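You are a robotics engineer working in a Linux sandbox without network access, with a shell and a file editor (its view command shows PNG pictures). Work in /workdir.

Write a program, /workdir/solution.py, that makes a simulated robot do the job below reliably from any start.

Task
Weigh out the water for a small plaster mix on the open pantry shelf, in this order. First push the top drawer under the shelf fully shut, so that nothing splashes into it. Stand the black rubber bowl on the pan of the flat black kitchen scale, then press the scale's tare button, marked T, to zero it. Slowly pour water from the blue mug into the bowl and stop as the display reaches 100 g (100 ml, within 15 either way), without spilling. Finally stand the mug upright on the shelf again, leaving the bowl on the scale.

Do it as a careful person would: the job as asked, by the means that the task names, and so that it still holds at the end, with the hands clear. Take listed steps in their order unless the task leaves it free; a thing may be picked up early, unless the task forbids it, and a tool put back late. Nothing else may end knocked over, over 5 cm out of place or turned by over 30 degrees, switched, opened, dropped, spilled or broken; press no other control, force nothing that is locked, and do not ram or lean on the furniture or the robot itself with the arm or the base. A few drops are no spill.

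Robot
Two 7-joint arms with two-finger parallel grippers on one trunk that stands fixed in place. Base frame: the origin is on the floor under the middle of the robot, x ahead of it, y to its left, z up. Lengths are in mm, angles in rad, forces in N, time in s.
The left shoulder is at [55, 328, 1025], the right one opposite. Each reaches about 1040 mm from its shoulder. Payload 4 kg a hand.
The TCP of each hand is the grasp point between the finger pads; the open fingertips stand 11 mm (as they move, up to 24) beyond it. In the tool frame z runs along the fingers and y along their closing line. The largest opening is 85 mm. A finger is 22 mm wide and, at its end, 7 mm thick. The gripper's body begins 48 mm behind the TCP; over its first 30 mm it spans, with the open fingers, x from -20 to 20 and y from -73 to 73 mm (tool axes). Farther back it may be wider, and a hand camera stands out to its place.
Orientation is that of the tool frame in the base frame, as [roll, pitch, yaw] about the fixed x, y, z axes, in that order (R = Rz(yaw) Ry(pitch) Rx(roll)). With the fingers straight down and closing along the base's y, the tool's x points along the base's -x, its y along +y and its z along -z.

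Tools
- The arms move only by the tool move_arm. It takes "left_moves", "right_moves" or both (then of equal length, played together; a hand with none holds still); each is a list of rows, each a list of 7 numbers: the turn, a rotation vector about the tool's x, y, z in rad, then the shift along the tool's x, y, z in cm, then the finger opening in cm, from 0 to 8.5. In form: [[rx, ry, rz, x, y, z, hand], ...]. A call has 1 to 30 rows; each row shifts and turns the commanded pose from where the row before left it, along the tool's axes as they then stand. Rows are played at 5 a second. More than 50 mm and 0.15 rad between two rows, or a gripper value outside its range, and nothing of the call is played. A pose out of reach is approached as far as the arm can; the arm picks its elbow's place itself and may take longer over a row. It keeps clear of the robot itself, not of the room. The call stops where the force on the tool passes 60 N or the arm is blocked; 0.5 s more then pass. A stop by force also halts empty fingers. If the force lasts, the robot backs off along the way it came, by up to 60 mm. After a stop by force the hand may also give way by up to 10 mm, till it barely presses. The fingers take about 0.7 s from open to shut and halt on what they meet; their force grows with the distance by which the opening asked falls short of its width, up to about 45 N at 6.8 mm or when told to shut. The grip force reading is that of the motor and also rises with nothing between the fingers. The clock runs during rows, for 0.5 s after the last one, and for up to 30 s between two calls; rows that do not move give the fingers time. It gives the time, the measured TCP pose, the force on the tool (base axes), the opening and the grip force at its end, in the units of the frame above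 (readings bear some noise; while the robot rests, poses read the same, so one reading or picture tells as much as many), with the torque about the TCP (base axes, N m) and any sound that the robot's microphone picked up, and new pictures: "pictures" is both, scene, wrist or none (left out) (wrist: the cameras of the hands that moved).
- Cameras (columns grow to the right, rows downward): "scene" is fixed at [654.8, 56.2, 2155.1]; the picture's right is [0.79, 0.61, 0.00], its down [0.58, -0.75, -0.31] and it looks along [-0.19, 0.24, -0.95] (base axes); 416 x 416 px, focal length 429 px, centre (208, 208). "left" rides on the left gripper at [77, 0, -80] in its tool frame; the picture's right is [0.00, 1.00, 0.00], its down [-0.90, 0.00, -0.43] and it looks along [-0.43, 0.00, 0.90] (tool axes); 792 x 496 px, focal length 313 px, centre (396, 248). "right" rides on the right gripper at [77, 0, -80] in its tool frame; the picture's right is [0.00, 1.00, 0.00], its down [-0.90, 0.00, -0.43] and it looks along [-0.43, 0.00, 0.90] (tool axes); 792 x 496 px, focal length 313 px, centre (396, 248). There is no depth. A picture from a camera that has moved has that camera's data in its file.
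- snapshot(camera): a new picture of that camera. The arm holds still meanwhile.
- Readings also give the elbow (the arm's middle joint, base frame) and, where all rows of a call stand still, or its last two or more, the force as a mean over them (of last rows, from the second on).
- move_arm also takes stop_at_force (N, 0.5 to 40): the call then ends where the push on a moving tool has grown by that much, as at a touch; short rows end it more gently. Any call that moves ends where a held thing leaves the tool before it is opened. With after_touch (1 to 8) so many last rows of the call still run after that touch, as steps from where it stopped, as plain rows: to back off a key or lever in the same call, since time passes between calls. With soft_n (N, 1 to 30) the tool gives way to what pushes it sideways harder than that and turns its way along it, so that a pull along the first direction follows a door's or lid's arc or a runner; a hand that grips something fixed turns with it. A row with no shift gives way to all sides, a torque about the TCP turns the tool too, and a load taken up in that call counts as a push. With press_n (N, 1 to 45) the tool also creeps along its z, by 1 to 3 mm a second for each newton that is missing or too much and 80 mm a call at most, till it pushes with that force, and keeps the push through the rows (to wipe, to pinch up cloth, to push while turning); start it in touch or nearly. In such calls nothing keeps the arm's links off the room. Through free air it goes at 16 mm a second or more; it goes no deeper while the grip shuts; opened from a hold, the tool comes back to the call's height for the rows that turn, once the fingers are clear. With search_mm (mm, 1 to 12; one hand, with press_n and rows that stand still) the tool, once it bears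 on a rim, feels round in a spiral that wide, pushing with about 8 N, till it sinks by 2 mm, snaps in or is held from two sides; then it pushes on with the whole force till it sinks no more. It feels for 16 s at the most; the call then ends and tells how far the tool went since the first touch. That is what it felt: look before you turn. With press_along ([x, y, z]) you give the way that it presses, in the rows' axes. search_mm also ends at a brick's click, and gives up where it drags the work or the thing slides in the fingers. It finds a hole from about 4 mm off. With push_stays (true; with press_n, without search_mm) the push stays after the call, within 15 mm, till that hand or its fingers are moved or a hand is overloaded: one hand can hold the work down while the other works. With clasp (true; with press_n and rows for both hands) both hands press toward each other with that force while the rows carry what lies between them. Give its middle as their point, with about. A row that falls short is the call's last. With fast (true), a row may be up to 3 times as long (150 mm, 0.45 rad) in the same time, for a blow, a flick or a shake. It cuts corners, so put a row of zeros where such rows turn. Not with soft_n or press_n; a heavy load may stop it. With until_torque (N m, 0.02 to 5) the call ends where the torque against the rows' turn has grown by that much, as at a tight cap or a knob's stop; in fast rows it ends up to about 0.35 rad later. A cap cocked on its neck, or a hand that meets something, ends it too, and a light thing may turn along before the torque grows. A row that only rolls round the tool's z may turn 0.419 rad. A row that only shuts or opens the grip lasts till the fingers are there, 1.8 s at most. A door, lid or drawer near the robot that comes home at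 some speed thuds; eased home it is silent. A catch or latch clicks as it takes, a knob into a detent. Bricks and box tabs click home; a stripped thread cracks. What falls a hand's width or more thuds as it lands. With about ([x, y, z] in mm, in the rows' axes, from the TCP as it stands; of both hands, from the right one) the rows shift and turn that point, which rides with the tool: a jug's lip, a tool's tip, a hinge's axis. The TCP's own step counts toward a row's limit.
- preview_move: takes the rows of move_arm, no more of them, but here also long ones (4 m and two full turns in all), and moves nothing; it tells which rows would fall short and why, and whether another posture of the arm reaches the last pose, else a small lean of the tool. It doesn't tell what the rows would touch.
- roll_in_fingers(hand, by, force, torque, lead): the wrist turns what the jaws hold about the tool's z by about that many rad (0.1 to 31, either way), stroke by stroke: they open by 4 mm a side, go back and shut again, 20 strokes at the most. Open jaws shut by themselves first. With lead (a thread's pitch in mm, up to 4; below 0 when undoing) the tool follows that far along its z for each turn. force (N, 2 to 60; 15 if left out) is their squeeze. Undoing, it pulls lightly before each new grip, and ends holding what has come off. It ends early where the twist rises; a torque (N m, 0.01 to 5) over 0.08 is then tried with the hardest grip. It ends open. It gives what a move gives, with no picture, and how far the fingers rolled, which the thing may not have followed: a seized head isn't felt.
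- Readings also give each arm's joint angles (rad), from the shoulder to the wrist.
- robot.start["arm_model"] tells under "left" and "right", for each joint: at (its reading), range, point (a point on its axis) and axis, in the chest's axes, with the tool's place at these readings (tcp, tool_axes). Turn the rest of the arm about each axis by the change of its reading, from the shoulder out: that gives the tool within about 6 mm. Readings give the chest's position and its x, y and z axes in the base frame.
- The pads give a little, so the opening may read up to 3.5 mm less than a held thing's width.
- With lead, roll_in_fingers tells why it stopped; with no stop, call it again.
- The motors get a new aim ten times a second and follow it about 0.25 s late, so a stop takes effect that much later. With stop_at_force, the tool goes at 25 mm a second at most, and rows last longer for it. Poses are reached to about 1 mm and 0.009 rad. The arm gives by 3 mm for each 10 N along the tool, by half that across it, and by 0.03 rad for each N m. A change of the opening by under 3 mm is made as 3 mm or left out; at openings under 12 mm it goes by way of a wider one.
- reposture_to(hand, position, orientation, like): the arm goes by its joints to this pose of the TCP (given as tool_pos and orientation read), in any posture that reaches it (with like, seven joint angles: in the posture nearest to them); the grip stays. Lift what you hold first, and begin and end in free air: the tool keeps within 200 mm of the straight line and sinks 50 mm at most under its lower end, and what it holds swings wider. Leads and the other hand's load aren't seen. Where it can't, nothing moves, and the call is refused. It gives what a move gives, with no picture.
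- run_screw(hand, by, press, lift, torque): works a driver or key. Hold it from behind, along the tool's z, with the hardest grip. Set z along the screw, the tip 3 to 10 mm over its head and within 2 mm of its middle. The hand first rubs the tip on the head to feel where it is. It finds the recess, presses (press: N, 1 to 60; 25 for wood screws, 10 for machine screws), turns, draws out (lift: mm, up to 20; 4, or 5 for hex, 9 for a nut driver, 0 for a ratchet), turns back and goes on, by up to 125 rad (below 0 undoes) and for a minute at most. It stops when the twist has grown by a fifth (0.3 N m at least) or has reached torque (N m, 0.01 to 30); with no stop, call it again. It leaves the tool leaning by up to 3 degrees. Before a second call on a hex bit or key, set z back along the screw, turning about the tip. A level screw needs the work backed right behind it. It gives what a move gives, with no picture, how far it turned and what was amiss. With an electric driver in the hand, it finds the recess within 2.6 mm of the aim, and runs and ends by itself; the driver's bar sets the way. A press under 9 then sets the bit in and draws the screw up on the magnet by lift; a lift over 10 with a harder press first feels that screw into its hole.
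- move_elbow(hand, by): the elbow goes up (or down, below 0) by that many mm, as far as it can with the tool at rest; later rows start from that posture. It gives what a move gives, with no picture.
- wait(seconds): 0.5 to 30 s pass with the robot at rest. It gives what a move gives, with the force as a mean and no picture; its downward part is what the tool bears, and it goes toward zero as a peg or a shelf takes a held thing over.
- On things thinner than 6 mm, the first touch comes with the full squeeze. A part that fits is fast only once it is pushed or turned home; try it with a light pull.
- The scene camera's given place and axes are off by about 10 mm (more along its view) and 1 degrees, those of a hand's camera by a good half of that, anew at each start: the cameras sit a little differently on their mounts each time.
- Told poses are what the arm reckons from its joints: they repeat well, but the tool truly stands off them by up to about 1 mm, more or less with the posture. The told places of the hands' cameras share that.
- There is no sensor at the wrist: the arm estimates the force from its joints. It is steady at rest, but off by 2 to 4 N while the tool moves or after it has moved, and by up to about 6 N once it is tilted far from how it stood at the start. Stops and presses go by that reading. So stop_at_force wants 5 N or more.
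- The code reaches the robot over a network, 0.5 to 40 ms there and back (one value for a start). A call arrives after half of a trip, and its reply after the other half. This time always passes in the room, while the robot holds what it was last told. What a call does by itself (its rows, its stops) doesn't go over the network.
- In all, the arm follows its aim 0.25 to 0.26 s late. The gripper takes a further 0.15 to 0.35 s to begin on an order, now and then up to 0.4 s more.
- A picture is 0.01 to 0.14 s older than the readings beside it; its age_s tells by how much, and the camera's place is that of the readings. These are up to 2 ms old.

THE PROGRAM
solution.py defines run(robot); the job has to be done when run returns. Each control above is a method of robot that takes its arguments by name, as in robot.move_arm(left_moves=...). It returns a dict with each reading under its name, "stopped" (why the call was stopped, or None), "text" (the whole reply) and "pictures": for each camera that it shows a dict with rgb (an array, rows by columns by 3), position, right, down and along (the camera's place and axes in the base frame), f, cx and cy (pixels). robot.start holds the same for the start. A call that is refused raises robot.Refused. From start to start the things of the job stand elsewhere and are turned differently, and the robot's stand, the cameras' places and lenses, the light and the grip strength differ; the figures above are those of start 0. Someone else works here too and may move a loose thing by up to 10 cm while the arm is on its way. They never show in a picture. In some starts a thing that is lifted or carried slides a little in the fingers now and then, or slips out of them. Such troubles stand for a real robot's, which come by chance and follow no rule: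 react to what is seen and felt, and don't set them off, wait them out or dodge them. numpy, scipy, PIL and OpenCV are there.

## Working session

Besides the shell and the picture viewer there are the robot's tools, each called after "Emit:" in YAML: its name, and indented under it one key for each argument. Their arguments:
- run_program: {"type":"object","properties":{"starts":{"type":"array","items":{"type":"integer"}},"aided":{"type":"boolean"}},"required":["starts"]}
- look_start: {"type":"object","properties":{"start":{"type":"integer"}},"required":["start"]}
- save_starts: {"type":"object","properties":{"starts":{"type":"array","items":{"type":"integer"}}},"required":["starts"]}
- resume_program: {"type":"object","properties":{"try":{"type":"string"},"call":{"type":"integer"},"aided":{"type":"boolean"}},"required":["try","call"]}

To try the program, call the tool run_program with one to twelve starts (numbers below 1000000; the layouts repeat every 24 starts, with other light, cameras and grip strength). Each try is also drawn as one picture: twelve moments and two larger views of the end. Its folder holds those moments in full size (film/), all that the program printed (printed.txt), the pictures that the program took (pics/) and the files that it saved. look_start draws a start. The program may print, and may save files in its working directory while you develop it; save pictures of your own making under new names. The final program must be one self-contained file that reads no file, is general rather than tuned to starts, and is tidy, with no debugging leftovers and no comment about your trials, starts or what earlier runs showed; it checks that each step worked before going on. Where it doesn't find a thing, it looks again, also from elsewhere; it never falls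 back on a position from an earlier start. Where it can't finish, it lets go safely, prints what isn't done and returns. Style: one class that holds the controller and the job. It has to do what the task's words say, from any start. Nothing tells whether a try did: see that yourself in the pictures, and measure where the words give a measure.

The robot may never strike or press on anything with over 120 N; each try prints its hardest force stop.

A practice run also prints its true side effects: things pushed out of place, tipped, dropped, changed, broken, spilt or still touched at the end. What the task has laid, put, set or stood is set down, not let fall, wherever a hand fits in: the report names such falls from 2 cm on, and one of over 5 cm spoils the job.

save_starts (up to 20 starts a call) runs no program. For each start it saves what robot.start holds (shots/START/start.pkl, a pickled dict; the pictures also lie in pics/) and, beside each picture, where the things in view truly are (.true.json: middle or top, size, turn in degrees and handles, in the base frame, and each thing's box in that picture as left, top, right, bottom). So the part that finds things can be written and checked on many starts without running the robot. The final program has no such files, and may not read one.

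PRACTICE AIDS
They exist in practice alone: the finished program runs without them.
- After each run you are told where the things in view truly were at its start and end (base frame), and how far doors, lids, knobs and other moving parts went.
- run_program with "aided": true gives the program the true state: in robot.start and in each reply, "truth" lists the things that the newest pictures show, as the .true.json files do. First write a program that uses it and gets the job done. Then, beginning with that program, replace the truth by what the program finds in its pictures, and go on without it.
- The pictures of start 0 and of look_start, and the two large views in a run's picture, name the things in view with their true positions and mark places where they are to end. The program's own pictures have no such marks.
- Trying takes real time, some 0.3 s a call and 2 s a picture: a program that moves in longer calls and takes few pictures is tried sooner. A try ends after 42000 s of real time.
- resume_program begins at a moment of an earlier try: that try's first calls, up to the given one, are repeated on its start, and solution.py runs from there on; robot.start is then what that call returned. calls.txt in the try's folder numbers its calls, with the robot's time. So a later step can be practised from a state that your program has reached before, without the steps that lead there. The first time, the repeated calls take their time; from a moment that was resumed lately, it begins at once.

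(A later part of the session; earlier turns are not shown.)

View /workdir/dev/m.png

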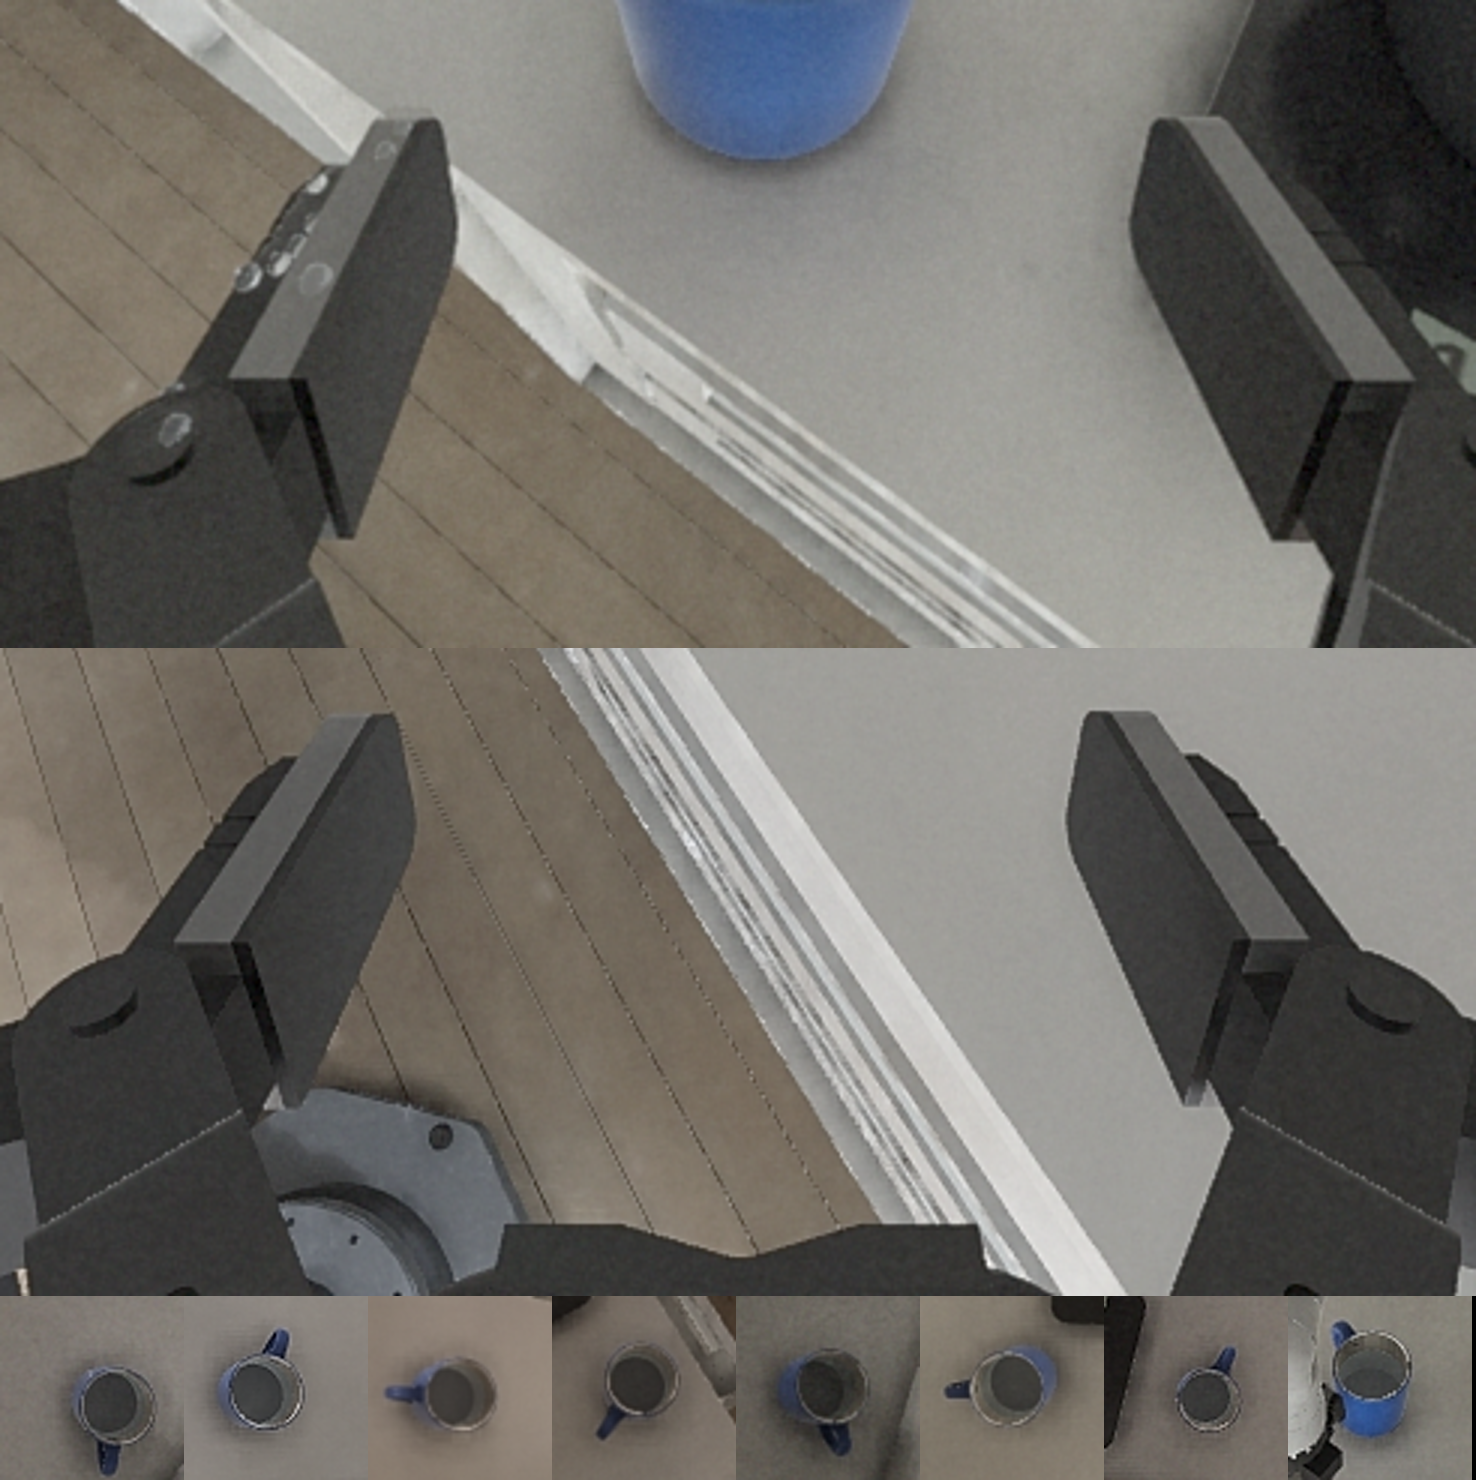

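```bash
cd /workdir/dev && wc -l *.py *.sh && cat core.py
```

```text
  120 act0.py
  422 core.py
   20 e1.py
   15 e2.py
   19 e3.py
   38 e4.py
   77 exp1.py
   30 g1.py
   34 g2.py
   32 g3.py
   17 g4.py
   11 g5.py
  147 job.py
   23 lay.py
   13 mont.py
   26 off1.py
   24 off2.py
    9 pm.py
   24 summ.py
    8 vexp.py
   28 vis.py
   87 xlib.py
    2 mkexp.sh
 1226 total
"""Weigh 100 g of water into the rubber bowl on the pantry shelf.

Lengths are in mm and angles in rad. Poses are 4 x 4 frames in the base frame. A thing's frame
lies in the middle of its foot; the mug's x points along its handle and the scale's y away from
its display. The bay's frame lies in the middle of the shelf top, with y pointing into the pantry.
"""
import cv2
import numpy as np
from scipy.optimize import least_squares
from scipy.spatial.transform import Rotation

HANDS = ("left", "right")
DEG = np.pi / 180
X, Y, Z = np.eye(3)

SHELF_HEIGHT = 1034.0
SHELF_HALF = (509.0, 259.0)
SHELF_THICKNESS = 15.0
RAIL_TOP, RAIL_MIDDLE, RAIL_SHUT = -70.0, -80.0, -228.0
SCALE_SIZE = (170.0, 220.0, 18.0)
PAN = (0.0, 18.0, 18.0)
BUTTON = (55.0, -86.0, 21.0)
DISPLAY = (0.0, -86.0, 18.5)
DISPLAY_SIZE = (60.0, 24.0)
# The middle line of each vessel's wall: radius at the foot, radius at the rim, height, half thickness.
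WALLS = {"bowl": (50.5, 57.5, 60.0, 2.0), "mug": (37.5, 37.5, 95.0, 1.5)}
HANDLE = np.array([(42, 0, 79), (52, 0, 81), (62, 0, 77), (69, 0, 68), (71, 0, 57), (68, 0, 45),
                   (61, 0, 35), (52, 0, 28), (42, 0, 24)], float)
HANDLE_RADIUS = 7.0
ABOVE_THINGS = 105.0
CAMERA = np.array([[0, -0.903, -0.43, 77], [1, 0, 0, 0], [0, -0.43, 0.903, -80], [0, 0, 0, 1]])
MARGINS = {"walls": 8, "shelf": 8, "drawer": 10, "scale": 8, "bowl": 10, "mug": 10, "handle": 10, "robot": 30}

WIDE, PINCH_OPEN = 85.0, 34.0
TARGET_GRAMS = 100
LIP_PAST_MIDDLE = ((0, 30, 45, 54, 64, 90), (0, 15, 31, 33, 22, 10))
ASIDES = np.array([-60, -50, -40, -30, -15, 15, 30, 40, 50, 60]) * DEG


def frame(place=(0, 0, 0), turn=(0, 0, 0)):
    """Frames from places and rotation vectors, over any leading axes."""
    place, turn = np.broadcast_arrays(np.asarray(place, float), np.asarray(turn, float))
    out = np.tile(np.eye(4), place.shape[:-1] + (1, 1))
    out[..., :3, :3] = Rotation.from_rotvec(turn.reshape(-1, 3).copy()).as_matrix().reshape(place.shape + (3,))
    out[..., :3, 3] = place
    return out


def along(axis, amount):
    return frame(place=np.multiply.outer(amount, axis))


def about(axis, angle):
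    return frame(turn=np.multiply.outer(angle, axis))


def aim(heading, dip, roll=0.0):
    """The tool pointing toward a heading and dipping under the level, its camera on top."""
    return about(Z, heading) @ about(Y, np.pi / 2 + dip) @ about(Z, np.pi + roll)


def place_of(poses):
    return poses[..., :3, 3]


def heading_of(vectors):
    return np.arctan2(vectors[..., 1], vectors[..., 0])


def turn_of(poses):
    return Rotation.from_matrix(poses[..., :3, :3].reshape(-1, 3, 3)).as_rotvec().reshape(poses.shape[:-2] + (3,))


def carry(poses, points):
    """Points (m, 3) given in each of the frames, in the frames' parent."""
    return np.asarray(points, float) @ np.swapaxes(poses[..., :3, :3], -1, -2) + poses[..., None, :3, 3]


def ring(radius, height, count):
    angle = np.arange(count) * 2 * np.pi / count
    return np.stack([radius * np.cos(angle), radius * np.sin(angle), np.full(count, float(height))], -1)


def choices(*options):
    """Every combination of the options, one flat array for each."""
    return [grid.ravel() for grid in np.meshgrid(*[np.asarray(o, float) for o in options], indexing="ij")]


def chain(*parts):
    """Ways (n, k, 4, 4) from single poses (n, 4, 4) and runs of poses (n, j, 4, 4)."""
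    return np.concatenate([p[:, None] if p.ndim == 3 else p for p in parts], 1)


def fill(ways, step=30.0, turn=0.13):
    """The ways with enough poses put in that none is over a step or a turn from the last."""
    out = [ways[:, :1]]
    for start, end in zip(np.swapaxes(ways, 0, 1), np.swapaxes(ways, 0, 1)[1:]):
        shift, spin = place_of(end) - place_of(start), turn_of(np.linalg.inv(start) @ end)
        count = max(1, np.linalg.norm(shift, axis=1).max() / step, np.linalg.norm(spin, axis=1).max() / turn)
        share = np.linspace(0, 1, int(np.ceil(count)) + 1)[1:, None]
        out.append(frame(place=shift[:, None] * share) @ start[:, None] @ frame(turn=spin[:, None] * share))
    return np.concatenate(out, 1)


def box_gap(points, low, high):
    """Signed distance from points to a box."""
    out = np.maximum(np.float32(low) - points, points - np.float32(high))
    return np.linalg.norm(np.maximum(out, 0), axis=-1) + np.minimum(out.max(-1), 0)


def ball_gap(points, balls):
    """Distance from points to the nearest of some balls (x, y, z, radius)."""
    gap = np.full(points.shape[:-1], np.inf, np.float32)
    x, y, z = np.ascontiguousarray(np.moveaxis(points, -1, 0))
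    for bx, by, bz, radius in np.float32(balls):
        np.minimum(gap, np.sqrt((x - bx) ** 2 + (y - by) ** 2 + (z - bz) ** 2) - radius, out=gap)
    return gap


class WaterWeigher:
    """Shuts the drawer, stands the bowl on the scale, tares, pours and puts the mug back."""

    def __init__(self, robot):
        self.robot = robot
        self.state = robot.start
        self.random = np.random.default_rng(0)
        self.command = {hand: self.pose(hand) for hand in HANDS}
        self.opening = {hand: WIDE for hand in HANDS}
        self.things = {}
        self.rail = RAIL_SHUT - 110
        self.mount = {}

    # ---- The arms as the planner knows them ----

    def pose(self, hand):
        turn = Rotation.from_euler("xyz", self.state[hand + "_orientation"]).as_rotvec()
        return frame(self.state[hand + "_tool_pos"], turn)

    def joints(self, hand):
        return np.array(self.state[hand + "_joint angles"])

    def limits(self, hand):
        return np.array(self.robot.start["arm_model"][hand]["range"]).T

    def forward(self, hand, joints):
        """Tool poses, and a point on each joint's axis with that axis, for joint angles (n, 7)."""
        model = self.robot.start["arm_model"][hand]
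        link = np.tile(frame(self.robot.start["chest position"]), (len(joints), 1, 1))
        points, axes = [], []
        for angle, point, axis in zip((joints - model["at"]).T, np.array(model["point"]), np.array(model["axis"])):
            points.append(link[:, :3, :3] @ point + place_of(link))
            axes.append(link[:, :3, :3] @ axis)
            twist = np.zeros((4, 4))
            twist[:3, :3], twist[:3, 3] = np.cross(np.eye(3), axis), np.cross(point, axis)
            angle = angle[:, None, None]
            link = link @ (np.eye(4) + np.sin(angle) * twist + (1 - np.cos(angle)) * (twist @ twist))
        tool = frame(model["tcp"], Rotation.from_matrix(np.transpose(model["tool_axes"])).as_rotvec())
        return link @ tool, np.stack(points, 1), np.stack(axes, 1)

    def solve(self, hand, joints, goals, rounds):
        """Least joint motion toward the goals, as the arm does it; also how far off it ends (mm)."""
        for left in range(rounds, -1, -1):
            tool, points, axes = self.forward(hand, joints)
            spin = np.cross(tool[:, :3, :3], goals[:, :3, :3], axis=1).sum(2) / 2
            error = np.hstack([(place_of(goals) - place_of(tool)) / 300, spin])
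            if not left:
                return joints, np.abs((tool - goals)[:, :3] * [300, 300, 300, 1]).max((1, 2)), points
            jacobian = np.concatenate([np.cross(axes, place_of(tool)[:, None] - points) / 300, axes], 2)
            square = np.swapaxes(jacobian, 1, 2) @ jacobian + 5e-4 * np.eye(6)
            step = (jacobian @ np.linalg.solve(square, error[..., None]))[..., 0]
            step /= np.maximum(1, np.abs(step).max(1, keepdims=True) / 0.5)
            joints = np.clip(joints + step, *self.limits(hand))

    @staticmethod
    def fingertip(opening):
        """How far the fingertips stand beyond the TCP."""
        return 57 * np.sqrt(1 - (opening / 114 - 0.11) ** 2) - 33

    def hand_balls(self, opening):
        """The hand as balls (x, y, z, radius) in the tool frame."""
        half, tip = opening / 2, self.fingertip(opening)
        corner, pivot = np.array([half + 24, tip - 52]), np.array([55 + 0.08 * opening, -66 - 0.26 * opening])
        finger = [(7, half + 4, tip - 4, 4), (4, half + 7, tip - 13, 7), (4, half + 7, tip - 23, 7),
                  (4, half + 7, tip - 33, 7), (9, half + 11, tip - 48, 10), (11, half / 2 + 10, tip / 2 - 62, 8),
                  (6, *corner, 9), (6, *(corner + pivot) / 2, 9), (6, *pivot, 9)]
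        fingers = [(sx * x, sy * y, z, r) for x, y, z, r in finger for sx in (-1, 1) for sy in (-1, 1)]
        body = [(0, 0, -69, 20), (0, -22, -82, 21), (0, 22, -82, 21), (-40, 0, -102, 22), (82, 0, -100, 21),
                (52, 0, -115, 12), (65, -27, -157, 22), (65, 27, -157, 22), (0, 0, -128, 42), (0, 0, -170, 42),
                (0, 0, -215, 42), (0, 0, -255, 44), (0, 0, -305, 60)]
        return np.array(fingers + body, float)

    @staticmethod
    def vessel_balls(name):
        """A vessel's outside as small balls in its own frame."""
        foot, rim, height, half = WALLS[name]
        wall = np.vstack([ring(foot + (rim - foot) * s, half + (height - 2 * half) * s, 16) for s in (0, .4, .7, 1)])
        balls = np.column_stack([wall, np.full(len(wall), half)])
        if name == "mug":
            balls = np.vstack([balls, np.column_stack([HANDLE, np.full(len(HANDLE), HANDLE_RADIUS)])])
        return balls

    @staticmethod
    def arm_balls(points):
        """Upper arm and forearm as ball centres and radii, from the points on the joints' axes."""
        shoulder, elbow, wrist = (points[..., k, None, :] for k in (1, 3, 5))
        upper = shoulder + (elbow - shoulder) * np.array([.4, .6, .8, 1])[:, None]
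        lower = elbow + (wrist - elbow) * np.array([.25, .5, .75])[:, None]
        return np.concatenate([upper, lower], -2), np.array([50, 50, 55, 70, 55, 50, 55.0])

    def body_balls(self, hand, joints):
        """A whole arm with its hand, coarsely, at each of the joint angles (n, 7)."""
        tool, points, _ = self.forward(hand, joints)
        centres, radii = self.arm_balls(points)
        coarse = np.array([(0, -40, -15, 35), (0, 40, -15, 35), (0, -42, -68, 40), (0, 42, -68, 40),
                           (75, 0, -105, 32), (-10, 0, -120, 55), (35, 0, -160, 62), (0, 0, -235, 48),
                           (0, 0, -305, 62)], float)
        centres = np.concatenate([centres, carry(tool, coarse[:, :3])], 1)
        return np.column_stack([centres.reshape(-1, 3), np.tile(np.r_[radii, coarse[:, 3]], len(joints))])

    # ---- Clearance ----

    def gap(self, name, points, hand):
        """Distance from points to one kind of obstacle, as it concerns this hand."""
        if name == "robot":
            other = self.other(hand)
            trunk = np.minimum(box_gap(points, (-100, -470, 0), (170, 470, 745)),
                               box_gap(points, (-90, -32, 0), (-26, 32, 2000)))
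            arm = ball_gap(points, self.body_balls(other, self.joints(other)[None]))
            return np.minimum(np.minimum(trunk, arm), points[..., 0] + 300)
        owner = {"handle": "mug", "mug": "mug", "bowl": "bowl", "scale": "scale"}.get(name, "bay")
        if owner not in self.things:
            return np.full(points.shape[:-1], np.inf)
        pose = np.float32(self.things[owner])
        local = (points - place_of(pose)) @ pose[:3, :3]
        wide, deep = SHELF_HALF
        if name == "walls":
            out, inward = wide - np.abs(local[..., 0]), -deep - local[..., 1]
            sides = np.hypot(np.maximum(out, 0), np.maximum(inward, 0)) + np.minimum(np.maximum(out, inward), 0)
            return np.minimum(sides, deep - local[..., 1])
        if name in ("shelf", "things"):
            top = ABOVE_THINGS if name == "things" else 0
            front = -deep - 35 * (name == "things")
            return box_gap(local, (-wide, front, -SHELF_THICKNESS), (wide, deep, top))
        if name == "drawer":
            return box_gap(local, (-wide, self.rail, -1100), (wide, deep, RAIL_TOP))
        if name == "scale":
            half = np.array(SCALE_SIZE) / 2
            return box_gap(local - np.float32(Z * half), -half, half)
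        if name == "handle":
            return ball_gap(local, self.vessel_balls("mug")[-len(HANDLE):])
        foot, rim, height, half = WALLS[name]
        level = np.clip(local[..., 2], 0, height - half)
        aside = np.hypot(local[..., 0], local[..., 1]) - foot - (rim - foot) * level / height
        return np.hypot(aside, local[..., 2] - level) - half

    def crowding(self, hand, centres, radii, margins, ease=8.0):
        """For each row of ball centres a cost that grows near obstacles; infinite within a margin."""
        cost = np.zeros(len(centres))
        centres = np.float32(centres)
        for name, margin in margins.items():
            alive = np.flatnonzero(np.isfinite(cost))
            if margin is not None and len(alive):
                spare = (self.gap(name, centres[alive], hand) - radii).reshape(len(alive), -1).min(1) - margin
                cost[alive] += np.where(spare < 0, np.inf, 2 * np.exp(-np.abs(spare) / ease))
        return cost

    def hand_cost(self, hand, ways, opening, **margins):
        balls = self.hand_balls(opening)
        return self.crowding(hand, carry(fill(ways), balls[:, :3]), balls[:, 3], {**MARGINS, **margins})

    def load_cost(self, hand, ways, name, **margins):
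        """The cost of a vessel's own ways, which may start or end on the shelf."""
        balls = self.vessel_balls(name)
        own = {name: None, "shelf": None, "drawer": None, **({"handle": None} if name == "mug" else {})}
        return self.crowding(hand, carry(fill(ways), balls[:, :3]), balls[:, 3], {**MARGINS, **own, **margins})

    # ---- Planning ----

    @staticmethod
    def other(hand):
        return HANDS[hand == "left"]

    def bearing(self, hand, pose):
        """The heading from this hand's shoulder to a frame."""
        return heading_of(place_of(pose) - self.robot.start["arm_model"][hand]["point"][1])

    def overreach(self, hand, ways):
        """A cost for ways that take the wrist very far from the shoulder or very near it."""
        shoulder = np.add(self.robot.start["arm_model"][hand]["point"][1], self.robot.start["chest position"])
        reach = np.linalg.norm(carry(ways, [(0, 0, -310)])[..., 0, :] - shoulder, axis=-1)
        spare = np.minimum(728 - reach, reach - 265).min(1)
        return np.where(spare < 0, np.inf, 2 * np.exp(-np.abs(spare) / 25))

    def postures(self, hand, ways, from_here=False, tries=8):
        """The arm's cost for each way, and its joint angles along it from the best posture.

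        from_here leads the ways on from the present posture.
        """
        count, (low, high) = len(ways), self.limits(hand)
        if from_here:
            steps, tries = fill(chain(np.tile(self.command[hand], (count, 1, 1)), ways)), 1
            joints = np.tile(self.joints(hand), (count, 1))
        else:
            steps = np.repeat(fill(ways), tries, 0)
            joints = self.random.uniform((-1.5, .2, -2, .8, -1.8, -1.5, -2.2), (1, 1.2, 1, 2, 1.8, 1.5, 2.2),
                                         (count * tries, 7))
            joints[::tries] = self.joints(hand)
        joints = self.solve(hand, joints, steps[:, 0], 3 if from_here else 20)[0]
        track, misses, points = [], [], []
        for goals in np.swapaxes(steps, 0, 1):
            joints, miss, axis_points = self.solve(hand, joints, goals, 2)
            track.append(joints), misses.append(miss), points.append(axis_points)
        track, points = np.stack(track, 1), np.stack(points, 1)
        spare = np.minimum(track - low, high - track).min(1)
        spare[:, 3] = np.minimum(spare[:, 3], track[:, :, 3].min(1) - 0.25)
        pace = np.abs(np.diff(track, axis=1, prepend=track[:, :1])).max((1, 2))
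        cost = 3 * np.exp(-spare / 0.15).sum(1) + 12 * pace ** 2 + 0.08 * np.abs(track[:, 0] - self.joints(hand)).sum(1)
        cost += np.maximum(0, SHELF_HEIGHT + 120 - points[:, :, 3, 2].min(1)) / 100
        cost[(np.max(misses, 0) > 2) | (spare.min(1) < (0 if from_here else 0.06)) | (pace > 0.6)] = np.inf
        alive = np.isfinite(cost)
        if alive.any():
            room = {"walls": 10, "shelf": 10, "drawer": 10, "bowl": 15, "mug": 15, "robot": 15 if from_here else 30}
            cost[alive] += self.crowding(hand, *self.arm_balls(points[alive]), room, ease=25)
        best = cost.reshape(count, tries).argmin(1) + np.arange(count) * tries
        return cost[best], track[best]

    def plan(self, hand, ways, cost, from_here=False, keep=100):
        """The best of the ways: its whole cost, its index and the joint angles along it."""
        cost = cost + self.overreach(hand, ways)
        order = np.argsort(cost)[:np.isfinite(cost).sum()]
        if not len(order):
            return np.inf, None, None
        if len(order) > keep:
            order = order[np.unique((np.linspace(0, 1, keep) ** 2.5 * (len(order) - keep)).astype(int) + np.arange(keep))]
        arm, tracks = self.postures(hand, ways[order], from_here)
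        best = np.argmin(cost[order] + arm)
        return cost[order[best]] + arm[best], order[best], tracks[best]

    # ---- Moving ----

    def play(self, hand, steps, **options):
        """Moves through closely spaced poses. Returns why the move was stopped, if it was."""
        for first in range(0, len(steps), 30):
            part = steps[first:first + 30]
            moves = np.linalg.inv(np.concatenate([self.command[hand][None], part[:-1]])) @ part
            rows = np.column_stack([turn_of(moves), place_of(moves) / 10, np.full(len(part), self.opening[hand] / 10)])
            self.state = self.robot.move_arm(**{hand + "_moves": rows.tolist()}, **options)
            short = "out of reach" in self.state["text"]
            self.command[hand] = self.pose(hand) if self.state["stopped"] or short else part[-1]
            if short:
                raise RuntimeError(f"the {hand} arm fell short of its way")
            if self.state["stopped"]:
                return self.state["stopped"]
        return None

    def feel(self, hand, goal, force, step=4.0):
        """Moves slowly toward the goal till the push has grown by this force. Tells whether it did."""
        steps = fill(np.array([[self.command[hand], goal]]), step, 0.02)[0, 1:]
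        return bool(self.play(hand, steps, stop_at_force=force))

    def go(self, hand, *poses, step=30.0, turn=0.1):
        """Moves through the poses, easing off toward the last; any stop is an error."""
        steps = fill(np.array([[self.command[hand], *poses]]), step, turn)
        steps = np.concatenate([steps[0, 1:-1], fill(steps[:, -2:], step / 2, turn / 2)[0, 1:]])
        stopped = self.play(hand, steps)
        if stopped:
            raise RuntimeError(stopped)

    def grip(self, hand, opening):
        """Sets the fingers and returns the opening that they come to."""
        self.opening[hand] = opening
        self.play(hand, self.command[hand][None])
        return self.state[hand + "_grip_width"]

    def swing(self, hand, goal):
        """Goes by the joints to a posture, staying above everything that may stand on the shelf."""
        start = self.joints(hand)
        balls = self.hand_balls(WIDE)
        margins = {"walls": 8, "things": 0, "drawer": 8, "robot": 20}
        for spread in (0.5, 1.0, 1.5):
            vias = (start + goal) / 2 + self.random.normal(size=(120, 7)) * np.linspace(0, spread, 120)[:, None]
            vias = np.clip(vias, *(self.limits(hand) * 0.95 + 0.02))
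            tracks = np.concatenate([np.linspace(start, vias, 15, axis=1), np.linspace(vias, goal, 15, axis=1)], 1)
            tools, points, _ = self.forward(hand, tracks[:, 1:-1].reshape(-1, 7))
            centres, radii = self.arm_balls(points)
            centres = np.concatenate([centres, carry(tools, balls[:, :3])], 1).reshape(len(vias), -1, len(radii) + len(balls), 3)
            cost = self.crowding(hand, centres, np.r_[radii, balls[:, 3]], margins, ease=30)
            cost += 0.5 * np.linalg.norm(np.diff(tracks, axis=1), axis=2).sum(1)
            if np.isfinite(cost.min()):
                break
        else:
            raise RuntimeError(f"no free way for the {hand} arm")
        via = vias[cost.argmin()]
        legs = [(start, goal)] if cost.argmin() == 0 else [(start, via), (via, goal)]
        for first, last in legs:
            for joints in np.linspace(first, last, int(np.abs(last - first).max() / 0.8) + 2)[1:]:
                tool = self.forward(hand, joints[None])[0][0]
                self.state = self.robot.reposture_to(
                    hand=hand, position=place_of(tool).tolist(), like=joints.tolist(),
                    orientation=Rotation.from_matrix(tool[:3, :3]).as_euler("xyz").tolist())
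                self.command[hand] = self.pose(hand)
                if self.state["stopped"]:
                    raise RuntimeError(self.state["stopped"])

    def lifted(self, poses, spare=25.0):
        """The tool poses raised till the whole hand is above everything on the shelf."""
        balls = self.hand_balls(WIDE)
        lowest = (carry(poses, balls[:, :3])[..., 2] - balls[:, 3]).min(-1)
        return along(Z, np.maximum(0, SHELF_HEIGHT + ABOVE_THINGS + spare - lowest)) @ poses

    def park(self, hand):
        """Takes the hand back toward its own shoulder and out to its side."""
        side = 1 if hand == "left" else -1
        swivel, reach, height, dip = choices(np.arange(0, 100, 15) * DEG * side, (420, 500), (1250, 1330), (30 * DEG, 55 * DEG))
        shoulder = np.multiply(self.robot.start["arm_model"][hand]["point"][1], (1, 1, 0))
        ways = chain(frame(shoulder) @ about(Z, swivel) @ along(X, reach) @ along(Z, height) @ aim(0, dip))
        cost = self.hand_cost(hand, ways, WIDE, walls=50, things=40) + np.abs(np.abs(swivel) - 35 * DEG)
        cost += 3 * np.exp(-self.gap("things", place_of(ways[:, 0]), hand) / 100)
        total, _, track = self.plan(hand, ways, cost, keep=30)
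        if not np.isfinite(total):
            raise RuntimeError(f"no place to park the {hand} arm")
        self.swing(hand, track[0])
```

```bash
cd /workdir/dev && cat job.py && cat act0.py
```

```text
    # ---- Ways for the steps of the job ----

    def drawer_ways(self, hand):
        """Pushes on the drawer's top rail with shut fingers: ready, at the rail, shut."""
        bay = self.things["bay"]
        across, slant, dip, roll = choices(np.arange(-240, 241, 60), np.arange(-45, 46, 15) * DEG,
                                           np.array([5, 15, 25]) * DEG, np.array([-90, 0, 90]) * DEG)
        tool = bay @ along(X, across) @ along(Z, RAIL_MIDDLE) @ aim(np.pi / 2 + slant, dip, roll)
        tool = tool @ along(Z, -self.fingertip(0) + 2)
        inward = bay[:3, 1]
        corners = carry(tool, [(x, y, self.fingertip(0) - 1) for x in (-10, 10) for y in (-6.5, 6.5)])
        lead = corners[np.arange(len(tool)), np.argmax(corners @ inward, 1)] - place_of(bay)
        tool = along(Z, 0.7 * (RAIL_MIDDLE - lead[:, 2])) @ along(inward, -lead @ inward) @ tool
        ways = chain(*[along(inward, depth) @ tool for depth in (self.rail - 35, RAIL_SHUT + 5)])
        cost = self.hand_cost(hand, ways, 0, drawer=None) + np.abs(across) / 300 + np.abs(slant) + 0.3 * np.abs(roll)
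        return ways, cost + self.hand_cost(hand, ways[:, :1], WIDE, things=2, drawer=10)

    def pinches(self, hand, name):
        """Grips on a vessel's rim, one finger inside, with their costs."""
        vessel = self.things[name]
        foot, rim, height, _ = WALLS[name]
        veer, dip, side = choices(np.arange(-60, 61, 15) * DEG, np.arange(30, 81, 10) * DEG, (-1, 1))
        lean = np.arctan((rim - foot) / height)
        grips = (frame(place_of(vessel)) @ about(Z, self.bearing(hand, vessel) + veer) @ along(Y, side * rim)
                 @ along(Z, height) @ about(X, -side * lean) @ along(Z, -10) @ aim(0, dip) @ along(Z, -8))
        ways = self.approach(grips, 45)
        cost = self.hand_cost(hand, ways, PINCH_OPEN, **{name: 1.5}, **({"handle": 4} if name == "mug" else {}))
        return ways, cost + 0.3 * np.abs(veer) + np.maximum(0, 55 * DEG - dip) * 2

    def approach(self, grips, back):
        """Ways to the grips: from above the things, to just before the vessel, to the grip."""
        before = grips @ along(Z, -back)
        return chain(self.lifted(before @ along(Z, -45)), before, grips)

    def move_ways(self, hand, name, pinches, cost, spots, turns, lift):
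        """Ways that pinch a vessel, carry it to one of the spots, turned, and leave it there."""
        vessel = self.things[name]
        good = np.argsort(cost + self.overreach(hand, pinches))[:min(np.isfinite(cost).sum(), 24)]
        pick, spot, turn = choices(good, range(len(spots)), turns)
        pick, spot = pick.astype(int), spot.astype(int)
        start = np.tile(vessel, (len(pick), 1, 1))
        end = frame(spots[spot] - place_of(vessel)) @ start @ about(Z, turn)
        level = np.maximum(vessel[2, 3], end[:, 2, 3]) + lift
        load = chain(start, along(Z, level - vessel[2, 3]) @ start, along(Z, level - end[:, 2, 3]) @ end, end)
        tools = load @ (np.linalg.inv(vessel) @ pinches[pick, -1])[:, None]
        leave = self.approach(tools[:, -1], 45)[:, ::-1]
        free = {name: None, **({"handle": None} if name == "mug" else {})}
        cost = cost[pick] + self.overreach(hand, chain(tools, leave))
        alive = np.isfinite(cost)
        if alive.any():
            cost[alive] += self.hand_cost(hand, chain(tools, leave)[alive], 20, **free) / 2
            cost[alive] += self.load_cost(hand, load[alive, 1:3], name, walls=0, scale=3) / 2
        return chain(pinches[pick], tools[:, 1:], leave[:, 1:]), cost, end

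    def bowl_ways(self, hand):
        pan = carry(self.things["scale"], [PAN])
        swing = self.bearing(hand, frame(pan[0])) - self.bearing(hand, self.things["bowl"])
        turns = swing + np.arange(-45, 46, 15) * DEG
        return self.move_ways(hand, "bowl", *self.pinches(hand, "bowl"), pan, turns, 15)[:2]

    def tare_ways(self, hand):
        """Presses on the button with the lowest edge of the shut fingers: above, near, down."""
        button = frame(carry(self.things["scale"], [BUTTON])[0])
        veer, dip = choices(np.arange(-45, 46, 15) * DEG, np.arange(25, 81, 10) * DEG)
        press = button @ aim(self.bearing(hand, button) + veer, dip) @ frame((9, 0, 1 - self.fingertip(0)))
        ways = chain(self.lifted(press @ along(Z, -40)), along(Z, 15) @ press, along(Z, -4) @ press)
        cost = self.hand_cost(hand, ways, 0, scale=None) + 0.3 * np.abs(veer) + np.abs(dip - 60 * DEG)
        return ways, cost

    def clasps(self, hand):
        """Grips round the mug's body, with their costs."""
        mug = self.things["mug"]
        veer, dip, height = choices(np.arange(-78, 79, 6) * DEG, np.arange(10, 61, 10) * DEG, (50, 60, 70))
        grips = frame(place_of(mug)) @ along(Z, height) @ aim(self.bearing(hand, mug) + veer, dip)
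        ways = self.approach(grips, 65)
        cost = self.hand_cost(hand, ways, WIDE, mug=1.5, handle=4, walls=6) + self.overreach(hand, ways)
        return ways, cost + 0.3 * np.abs(veer) + (height - 50) / 40

    def pour_poses(self, hold, lip, heading, tilts):
        """The mug's poses over the bowl at each tilt, as low as it and the hand can go.

        hold is the tool in the mug's frame and lip the angle on its rim that pours; the tool
        keeps its heading throughout. Slow water clings to the mug's side, so that side stays
        over the bowl from lip to foot. Also returns the lip's heights over the bowl's rim.
        """
        _, radius, height, _ = WALLS["mug"]
        tilted = about(Y, tilts) @ (frame((-radius, 0, -height)) @ about(Z, -lip))[:, None]
        facing = heading[:, None] - heading_of((tilted @ hold[:, None])[..., :3, 2])
        poses = about(Z, facing) @ along(X, np.interp(tilts / DEG, *LIP_PAST_MIDDLE)) @ tilted
        hand, mug = self.hand_balls(2 * radius)[:-3], self.vessel_balls("mug")
        centres = np.concatenate([carry(poses @ hold[:, None], hand[:, :3]), carry(poses, mug[:, :3])], 2)
        radii = np.r_[hand[:, 3], mug[:, 3]]
        _, rim, depth, _ = WALLS["bowl"]
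        outside = np.hypot(centres[..., 0], centres[..., 1]) - rim
        floor = 9 - np.clip(np.abs(outside) - radii - 9, 0, np.where(outside > 0, depth - 5, 14))
        rise = (floor + radii - centres[..., 2]).max(2)
        return frame(place_of(self.things["bowl"])) @ along(Z, depth + rise) @ poses, rise

    def pour_ways(self, hand, most=16):
        """Ways that clasp the mug, bring it over the bowl and tilt it, with their costs and settings."""
        mug = self.things["mug"]
        clasps, cost = self.clasps(hand)
        good = np.argsort(cost)[:np.isfinite(cost).sum()]
        if not len(good):
            return clasps, cost, None
        good = good[np.unique((np.linspace(0, 1, most) ** 1.5 * (len(good) - 1) * 0.9).astype(int))]
        pick, aside, veer = choices(good, ASIDES, np.arange(-45, 46, 15) * DEG)
        hold = np.linalg.inv(mug) @ clasps[pick.astype(int), -1]
        lip = heading_of(hold[:, :3, 2]) + aside
        ok = np.cos(lip) < np.cos(55 * DEG)
        pick, aside, veer, hold, lip = pick[ok].astype(int), aside[ok], veer[ok], hold[ok], lip[ok]
        if not ok.any():
            return clasps, cost + np.inf, None
        heading = self.bearing(hand, self.things["bowl"]) + veer
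        tilts = np.array([0, 20, 40, 55, 70, 80]) * DEG
        poses, rise = self.pour_poses(hold, lip, heading, tilts)
        start = np.tile(mug, (len(pick), 1, 1))
        load = chain(start, along(Z, poses[:, 0, 2, 3] - mug[2, 3]) @ start, poses)
        tools = load @ hold[:, None]
        cost = cost[pick] + self.overreach(hand, tools) + rise[:, 3:].mean(1) / 15 + 0.3 * np.abs(veer)
        cost += np.maximum(0, np.abs(aside) - 30 * DEG) * 8
        alive = np.isfinite(cost)
        if alive.any():
            cost[alive] += self.hand_cost(hand, tools[alive, 1:], 78, mug=None, handle=None, bowl=4, walls=4) / 2
            cost[alive] += self.load_cost(hand, load[alive, 1:], "mug", bowl=2, walls=0) / 2
        return chain(clasps[pick], tools[:, 1:]), cost, (hold, lip, heading)

    def watch_ways(self, hand, busy):
        """Poses whose camera sees the display past the balls that the other arm will sweep."""
        display = self.things["scale"] @ frame(DISPLAY)
        veer, dip, distance, above = choices(np.arange(-90, 91, 15) * DEG, np.arange(30, 71, 10) * DEG,
                                             (170, 220, 280, 350, 430), (5 * DEG, 22 * DEG))
        heading = self.bearing(hand, display) + veer
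        eyes = frame(place_of(display)) @ aim(heading, dip) @ along(Z, -distance)
        tools = eyes @ about(Y, 25.5 * DEG - above) @ frame(-place_of(CAMERA))
        ways = chain(self.lifted(tools), tools)
        cost = self.hand_cost(hand, ways, WIDE, robot=None) + self.overreach(hand, ways)
        cost += distance / np.sqrt(np.sin(dip)) / 100
        alive = np.flatnonzero(np.isfinite(cost))
        balls = self.hand_balls(WIDE)
        spare = (ball_gap(np.float32(carry(ways[alive], balls[:, :3])), busy) - balls[:, 3]).min((1, 2)) - 35
        corners = carry(display, [(x, y, 0) for x in (-30, 0, 30) for y in (-12, 12)])
        sight = corners[:, None] + (place_of(eyes)[alive, None, None] - corners[:, None]) * np.linspace(0.05, 1, 20)[:, None]
        seen = np.minimum(ball_gap(np.float32(sight), busy), self.gap("bowl", sight, hand)).min((1, 2))
        cost[alive] += np.where((spare < 0) | (seen < 0), np.inf, 2 * np.exp(-np.abs(spare) / 25) + 2 * np.exp(-np.abs(seen) / 10))
        return ways, cost

    # ---- The job ----

    def choose(self, ways_for, hands=HANDS):
        plans = []
        for hand in hands:
            ways, cost = ways_for(hand)[:2]
            plans.append((*self.plan(hand, ways, cost), hand, ways))
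        total, index, track, hand, ways = min(plans, key=lambda plan: plan[0])
        if not np.isfinite(total):
            raise RuntimeError("no plan")
        self.swing(hand, track[0])
        self.go(hand, ways[index, 0])
        return hand, ways[index]

    def again(self, hand, ways_for):
        ways, cost, *more = ways_for(hand)
        total, index, track = self.plan(hand, ways, cost, from_here=True)
        print('again', total)
        if not np.isfinite(total):
            raise RuntimeError("no plan again")
        return ways[index], [m[index] for m in more[0]] if more else None

    def snap(self, cam):
        r = self.robot.snapshot(camera=cam)
        self.tr(r)

    def tr(self, r):
        for t in r.get('truth') or []: self.truth[t['name']] = t
        self.things.update(things(self.truth, frame))

    def show(self, hand, what):
        s = self.state
        print(f"t={s['time']:.1f}", what, hand, (np.linalg.inv(self.things['bay']) @ self.pose(hand))[:3, 3].round(1), 'F', s[hand+'_ft_force'], s[hand+'_ft_torque'], 'w', s[hand+'_grip_width'], s[hand+'_grip_force'], 'stop', s['stopped'], [l for l in s['text'].split('\n') if 'heard' in l])

    def run(self):
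        self.truth = {}
        self.tr(self.robot.start)
        for hand in HANDS: self.go(hand, along(Z, 70) @ self.command[hand])
        for hand in HANDS: self.park(hand)
        for c in ('scene', 'left', 'right'): self.snap(c)
        hand, way = self.choose(self.drawer_ways)
        self.grip(hand, 0); self.snap(hand); self.show(hand, 'ready')
        inward = self.things['bay'][:3, 1]
        self.feel(hand, along(inward, 60) @ way[0], 6); self.show(hand, 'touch')
        while (place_of(way[1]) - place_of(self.command[hand])) @ inward > 35:
            self.go(hand, along(inward, 20) @ self.command[hand], step=8); self.show(hand, 'push')
        self.snap(hand); print(self.truth['top pantry drawer']['now'])
        for k in range(2):
            self.feel(hand, along(inward, 10) @ way[1], 12); self.show(hand, 'home')
            self.snap(hand); print(self.truth['top pantry drawer']['now'])
        self.go(hand, way[0]); self.snap(hand); print(self.truth['top pantry drawer']['now'])
        self.rail = RAIL_SHUT
        self.grip(hand, WIDE); self.park(hand); self.snap('scene')

        hand, way = self.choose(self.bowl_ways)
        self.grip(hand, PINCH_OPEN); self.snap(hand)
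        way, _ = self.again(hand, self.bowl_ways)
        self.go(hand, way[0], way[1]); was = self.things['bowl']; self.snap(hand)
        if np.abs(was - self.things['bowl']).max() > 3:
            print('MOVED'); self.go(hand, way[0]); way, _ = self.again(hand, self.bowl_ways); self.go(hand, way[0], way[1]); self.snap(hand)
        self.feel(hand, way[2], 10, step=8); self.show(hand, 'in')
        self.grip(hand, 0); self.show(hand, 'pinch'); self.snap(hand); print(self.truth['rubber bowl'])
        self.go(hand, way[3], step=12); self.show(hand, 'lift'); self.snap(hand); print(self.truth['rubber bowl'])
        self.go(hand, way[4], step=20); self.show(hand, 'over'); self.snap(hand); self.snap('scene'); print(self.truth['rubber bowl'])
        self.feel(hand, along(Z, -6) @ way[5], 5, step=3); self.show(hand, 'down'); self.snap(hand); print(self.truth['rubber bowl'])
        self.grip(hand, PINCH_OPEN)
        self.go(hand, way[6], way[7], step=15); self.snap(hand); print(self.truth['rubber bowl'])
        self.park(hand); self.snap('scene')

        hand, way = self.choose(self.tare_ways)
        self.grip(hand, 0); self.snap(hand)
        way, _ = self.again(hand, self.tare_ways)
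        self.go(hand, way[0], way[1]); self.snap(hand)
        self.feel(hand, way[2], 8, step=2); self.show(hand, 'tare')
        self.go(hand, way[1], way[0]); self.grip(hand, WIDE); self.snap(hand)
        self.park(hand); self.snap('scene')

        plans = []
        for hand in HANDS:
            ways, cost, more = self.pour_ways(hand)
            plans.append((*self.plan(hand, ways, cost), hand, ways))
        total, index, track, hand, ways = min(plans, key=lambda plan: plan[0])
        busy = self.body_balls(hand, track[len(track) // 2::3])
        eye = self.other(hand)
        self.swing(hand, track[0]); self.go(hand, ways[index, 0]); self.snap(hand)
        way, (hold, lip, heading) = self.again(hand, self.pour_ways)
        self.go(hand, way[0], way[1]); was = self.things['mug']; self.snap(hand)
        if np.abs(was - self.things['mug']).max() > 3:
            print('MOVED'); self.go(hand, way[0]); way, (hold, lip, heading) = self.again(hand, self.pour_ways); self.go(hand, way[0], way[1]); self.snap(hand)
        track = self.postures(hand, way[None, 2:], from_here=True)[1][0]
        busy = self.body_balls(hand, track[::3])
        loads = fill(way[None, 4:])[0, ::2] @ np.linalg.inv(hold)
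        busy = np.vstack([busy, np.column_stack([carry(loads, [(0, 0, 25), (0, 0, 70), (55, 0, 55)]).reshape(-1, 3), np.tile([48, 48, 30], len(loads))])])
        _, watch = self.choose(lambda h: self.watch_ways(h, busy), [eye])
        self.go(eye, watch[1]); self.snap(eye)
        self.feel(hand, way[2], 10, step=8); self.show(hand, 'in')
        self.grip(hand, 0); self.show(hand, 'clasp'); self.snap(hand); print(self.truth['mug'])
        self.go(hand, way[3], step=10); self.show(hand, 'lift'); self.snap(hand); print(self.truth['mug'])
        self.go(hand, way[4], step=10, turn=0.05); self.show(hand, 'over'); self.snap(hand); print(self.truth['mug'])
        tilts = np.arange(0, 91) * DEG
        bowl = self.things['bowl']
        poses = self.pour_poses(hold[None], lip[None], heading[None], tilts)[0][0] @ hold
        last = 0
        for k in (15, 25, 30, 35, 40, 44, 48, 51, 54, 57, 60, 62, 64, 66, 68, 70):
            self.play(hand, poses[last + 1:k + 1]); last = k
            self.show(hand, f'tilt {k}'); self.snap(eye); print(self.truth['mug'], self.truth['rubber bowl'])
            if k in (57, 66):
                self.state = self.robot.wait(seconds=2); self.snap(eye); self.snap(hand)
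        self.play(hand, poses[:last:3][::-1]); self.snap(eye)
        self.go(hand, way[3], step=10, turn=0.05); self.go(hand, along(Z, 10) @ way[2], step=10); self.snap(hand)
        self.feel(hand, along(Z, -6) @ way[2], 6, step=3); self.show(hand, 'down')
        self.grip(hand, WIDE); self.go(hand, way[1], way[0], step=15); self.snap(hand)
        self.go(eye, watch[0]); self.park(eye); self.park(hand); self.snap('scene')
        print(self.truth)


def run(robot):
    np.set_printoptions(precision=2, suppress=True, linewidth=200)
    WaterWeigher(robot).run()
```

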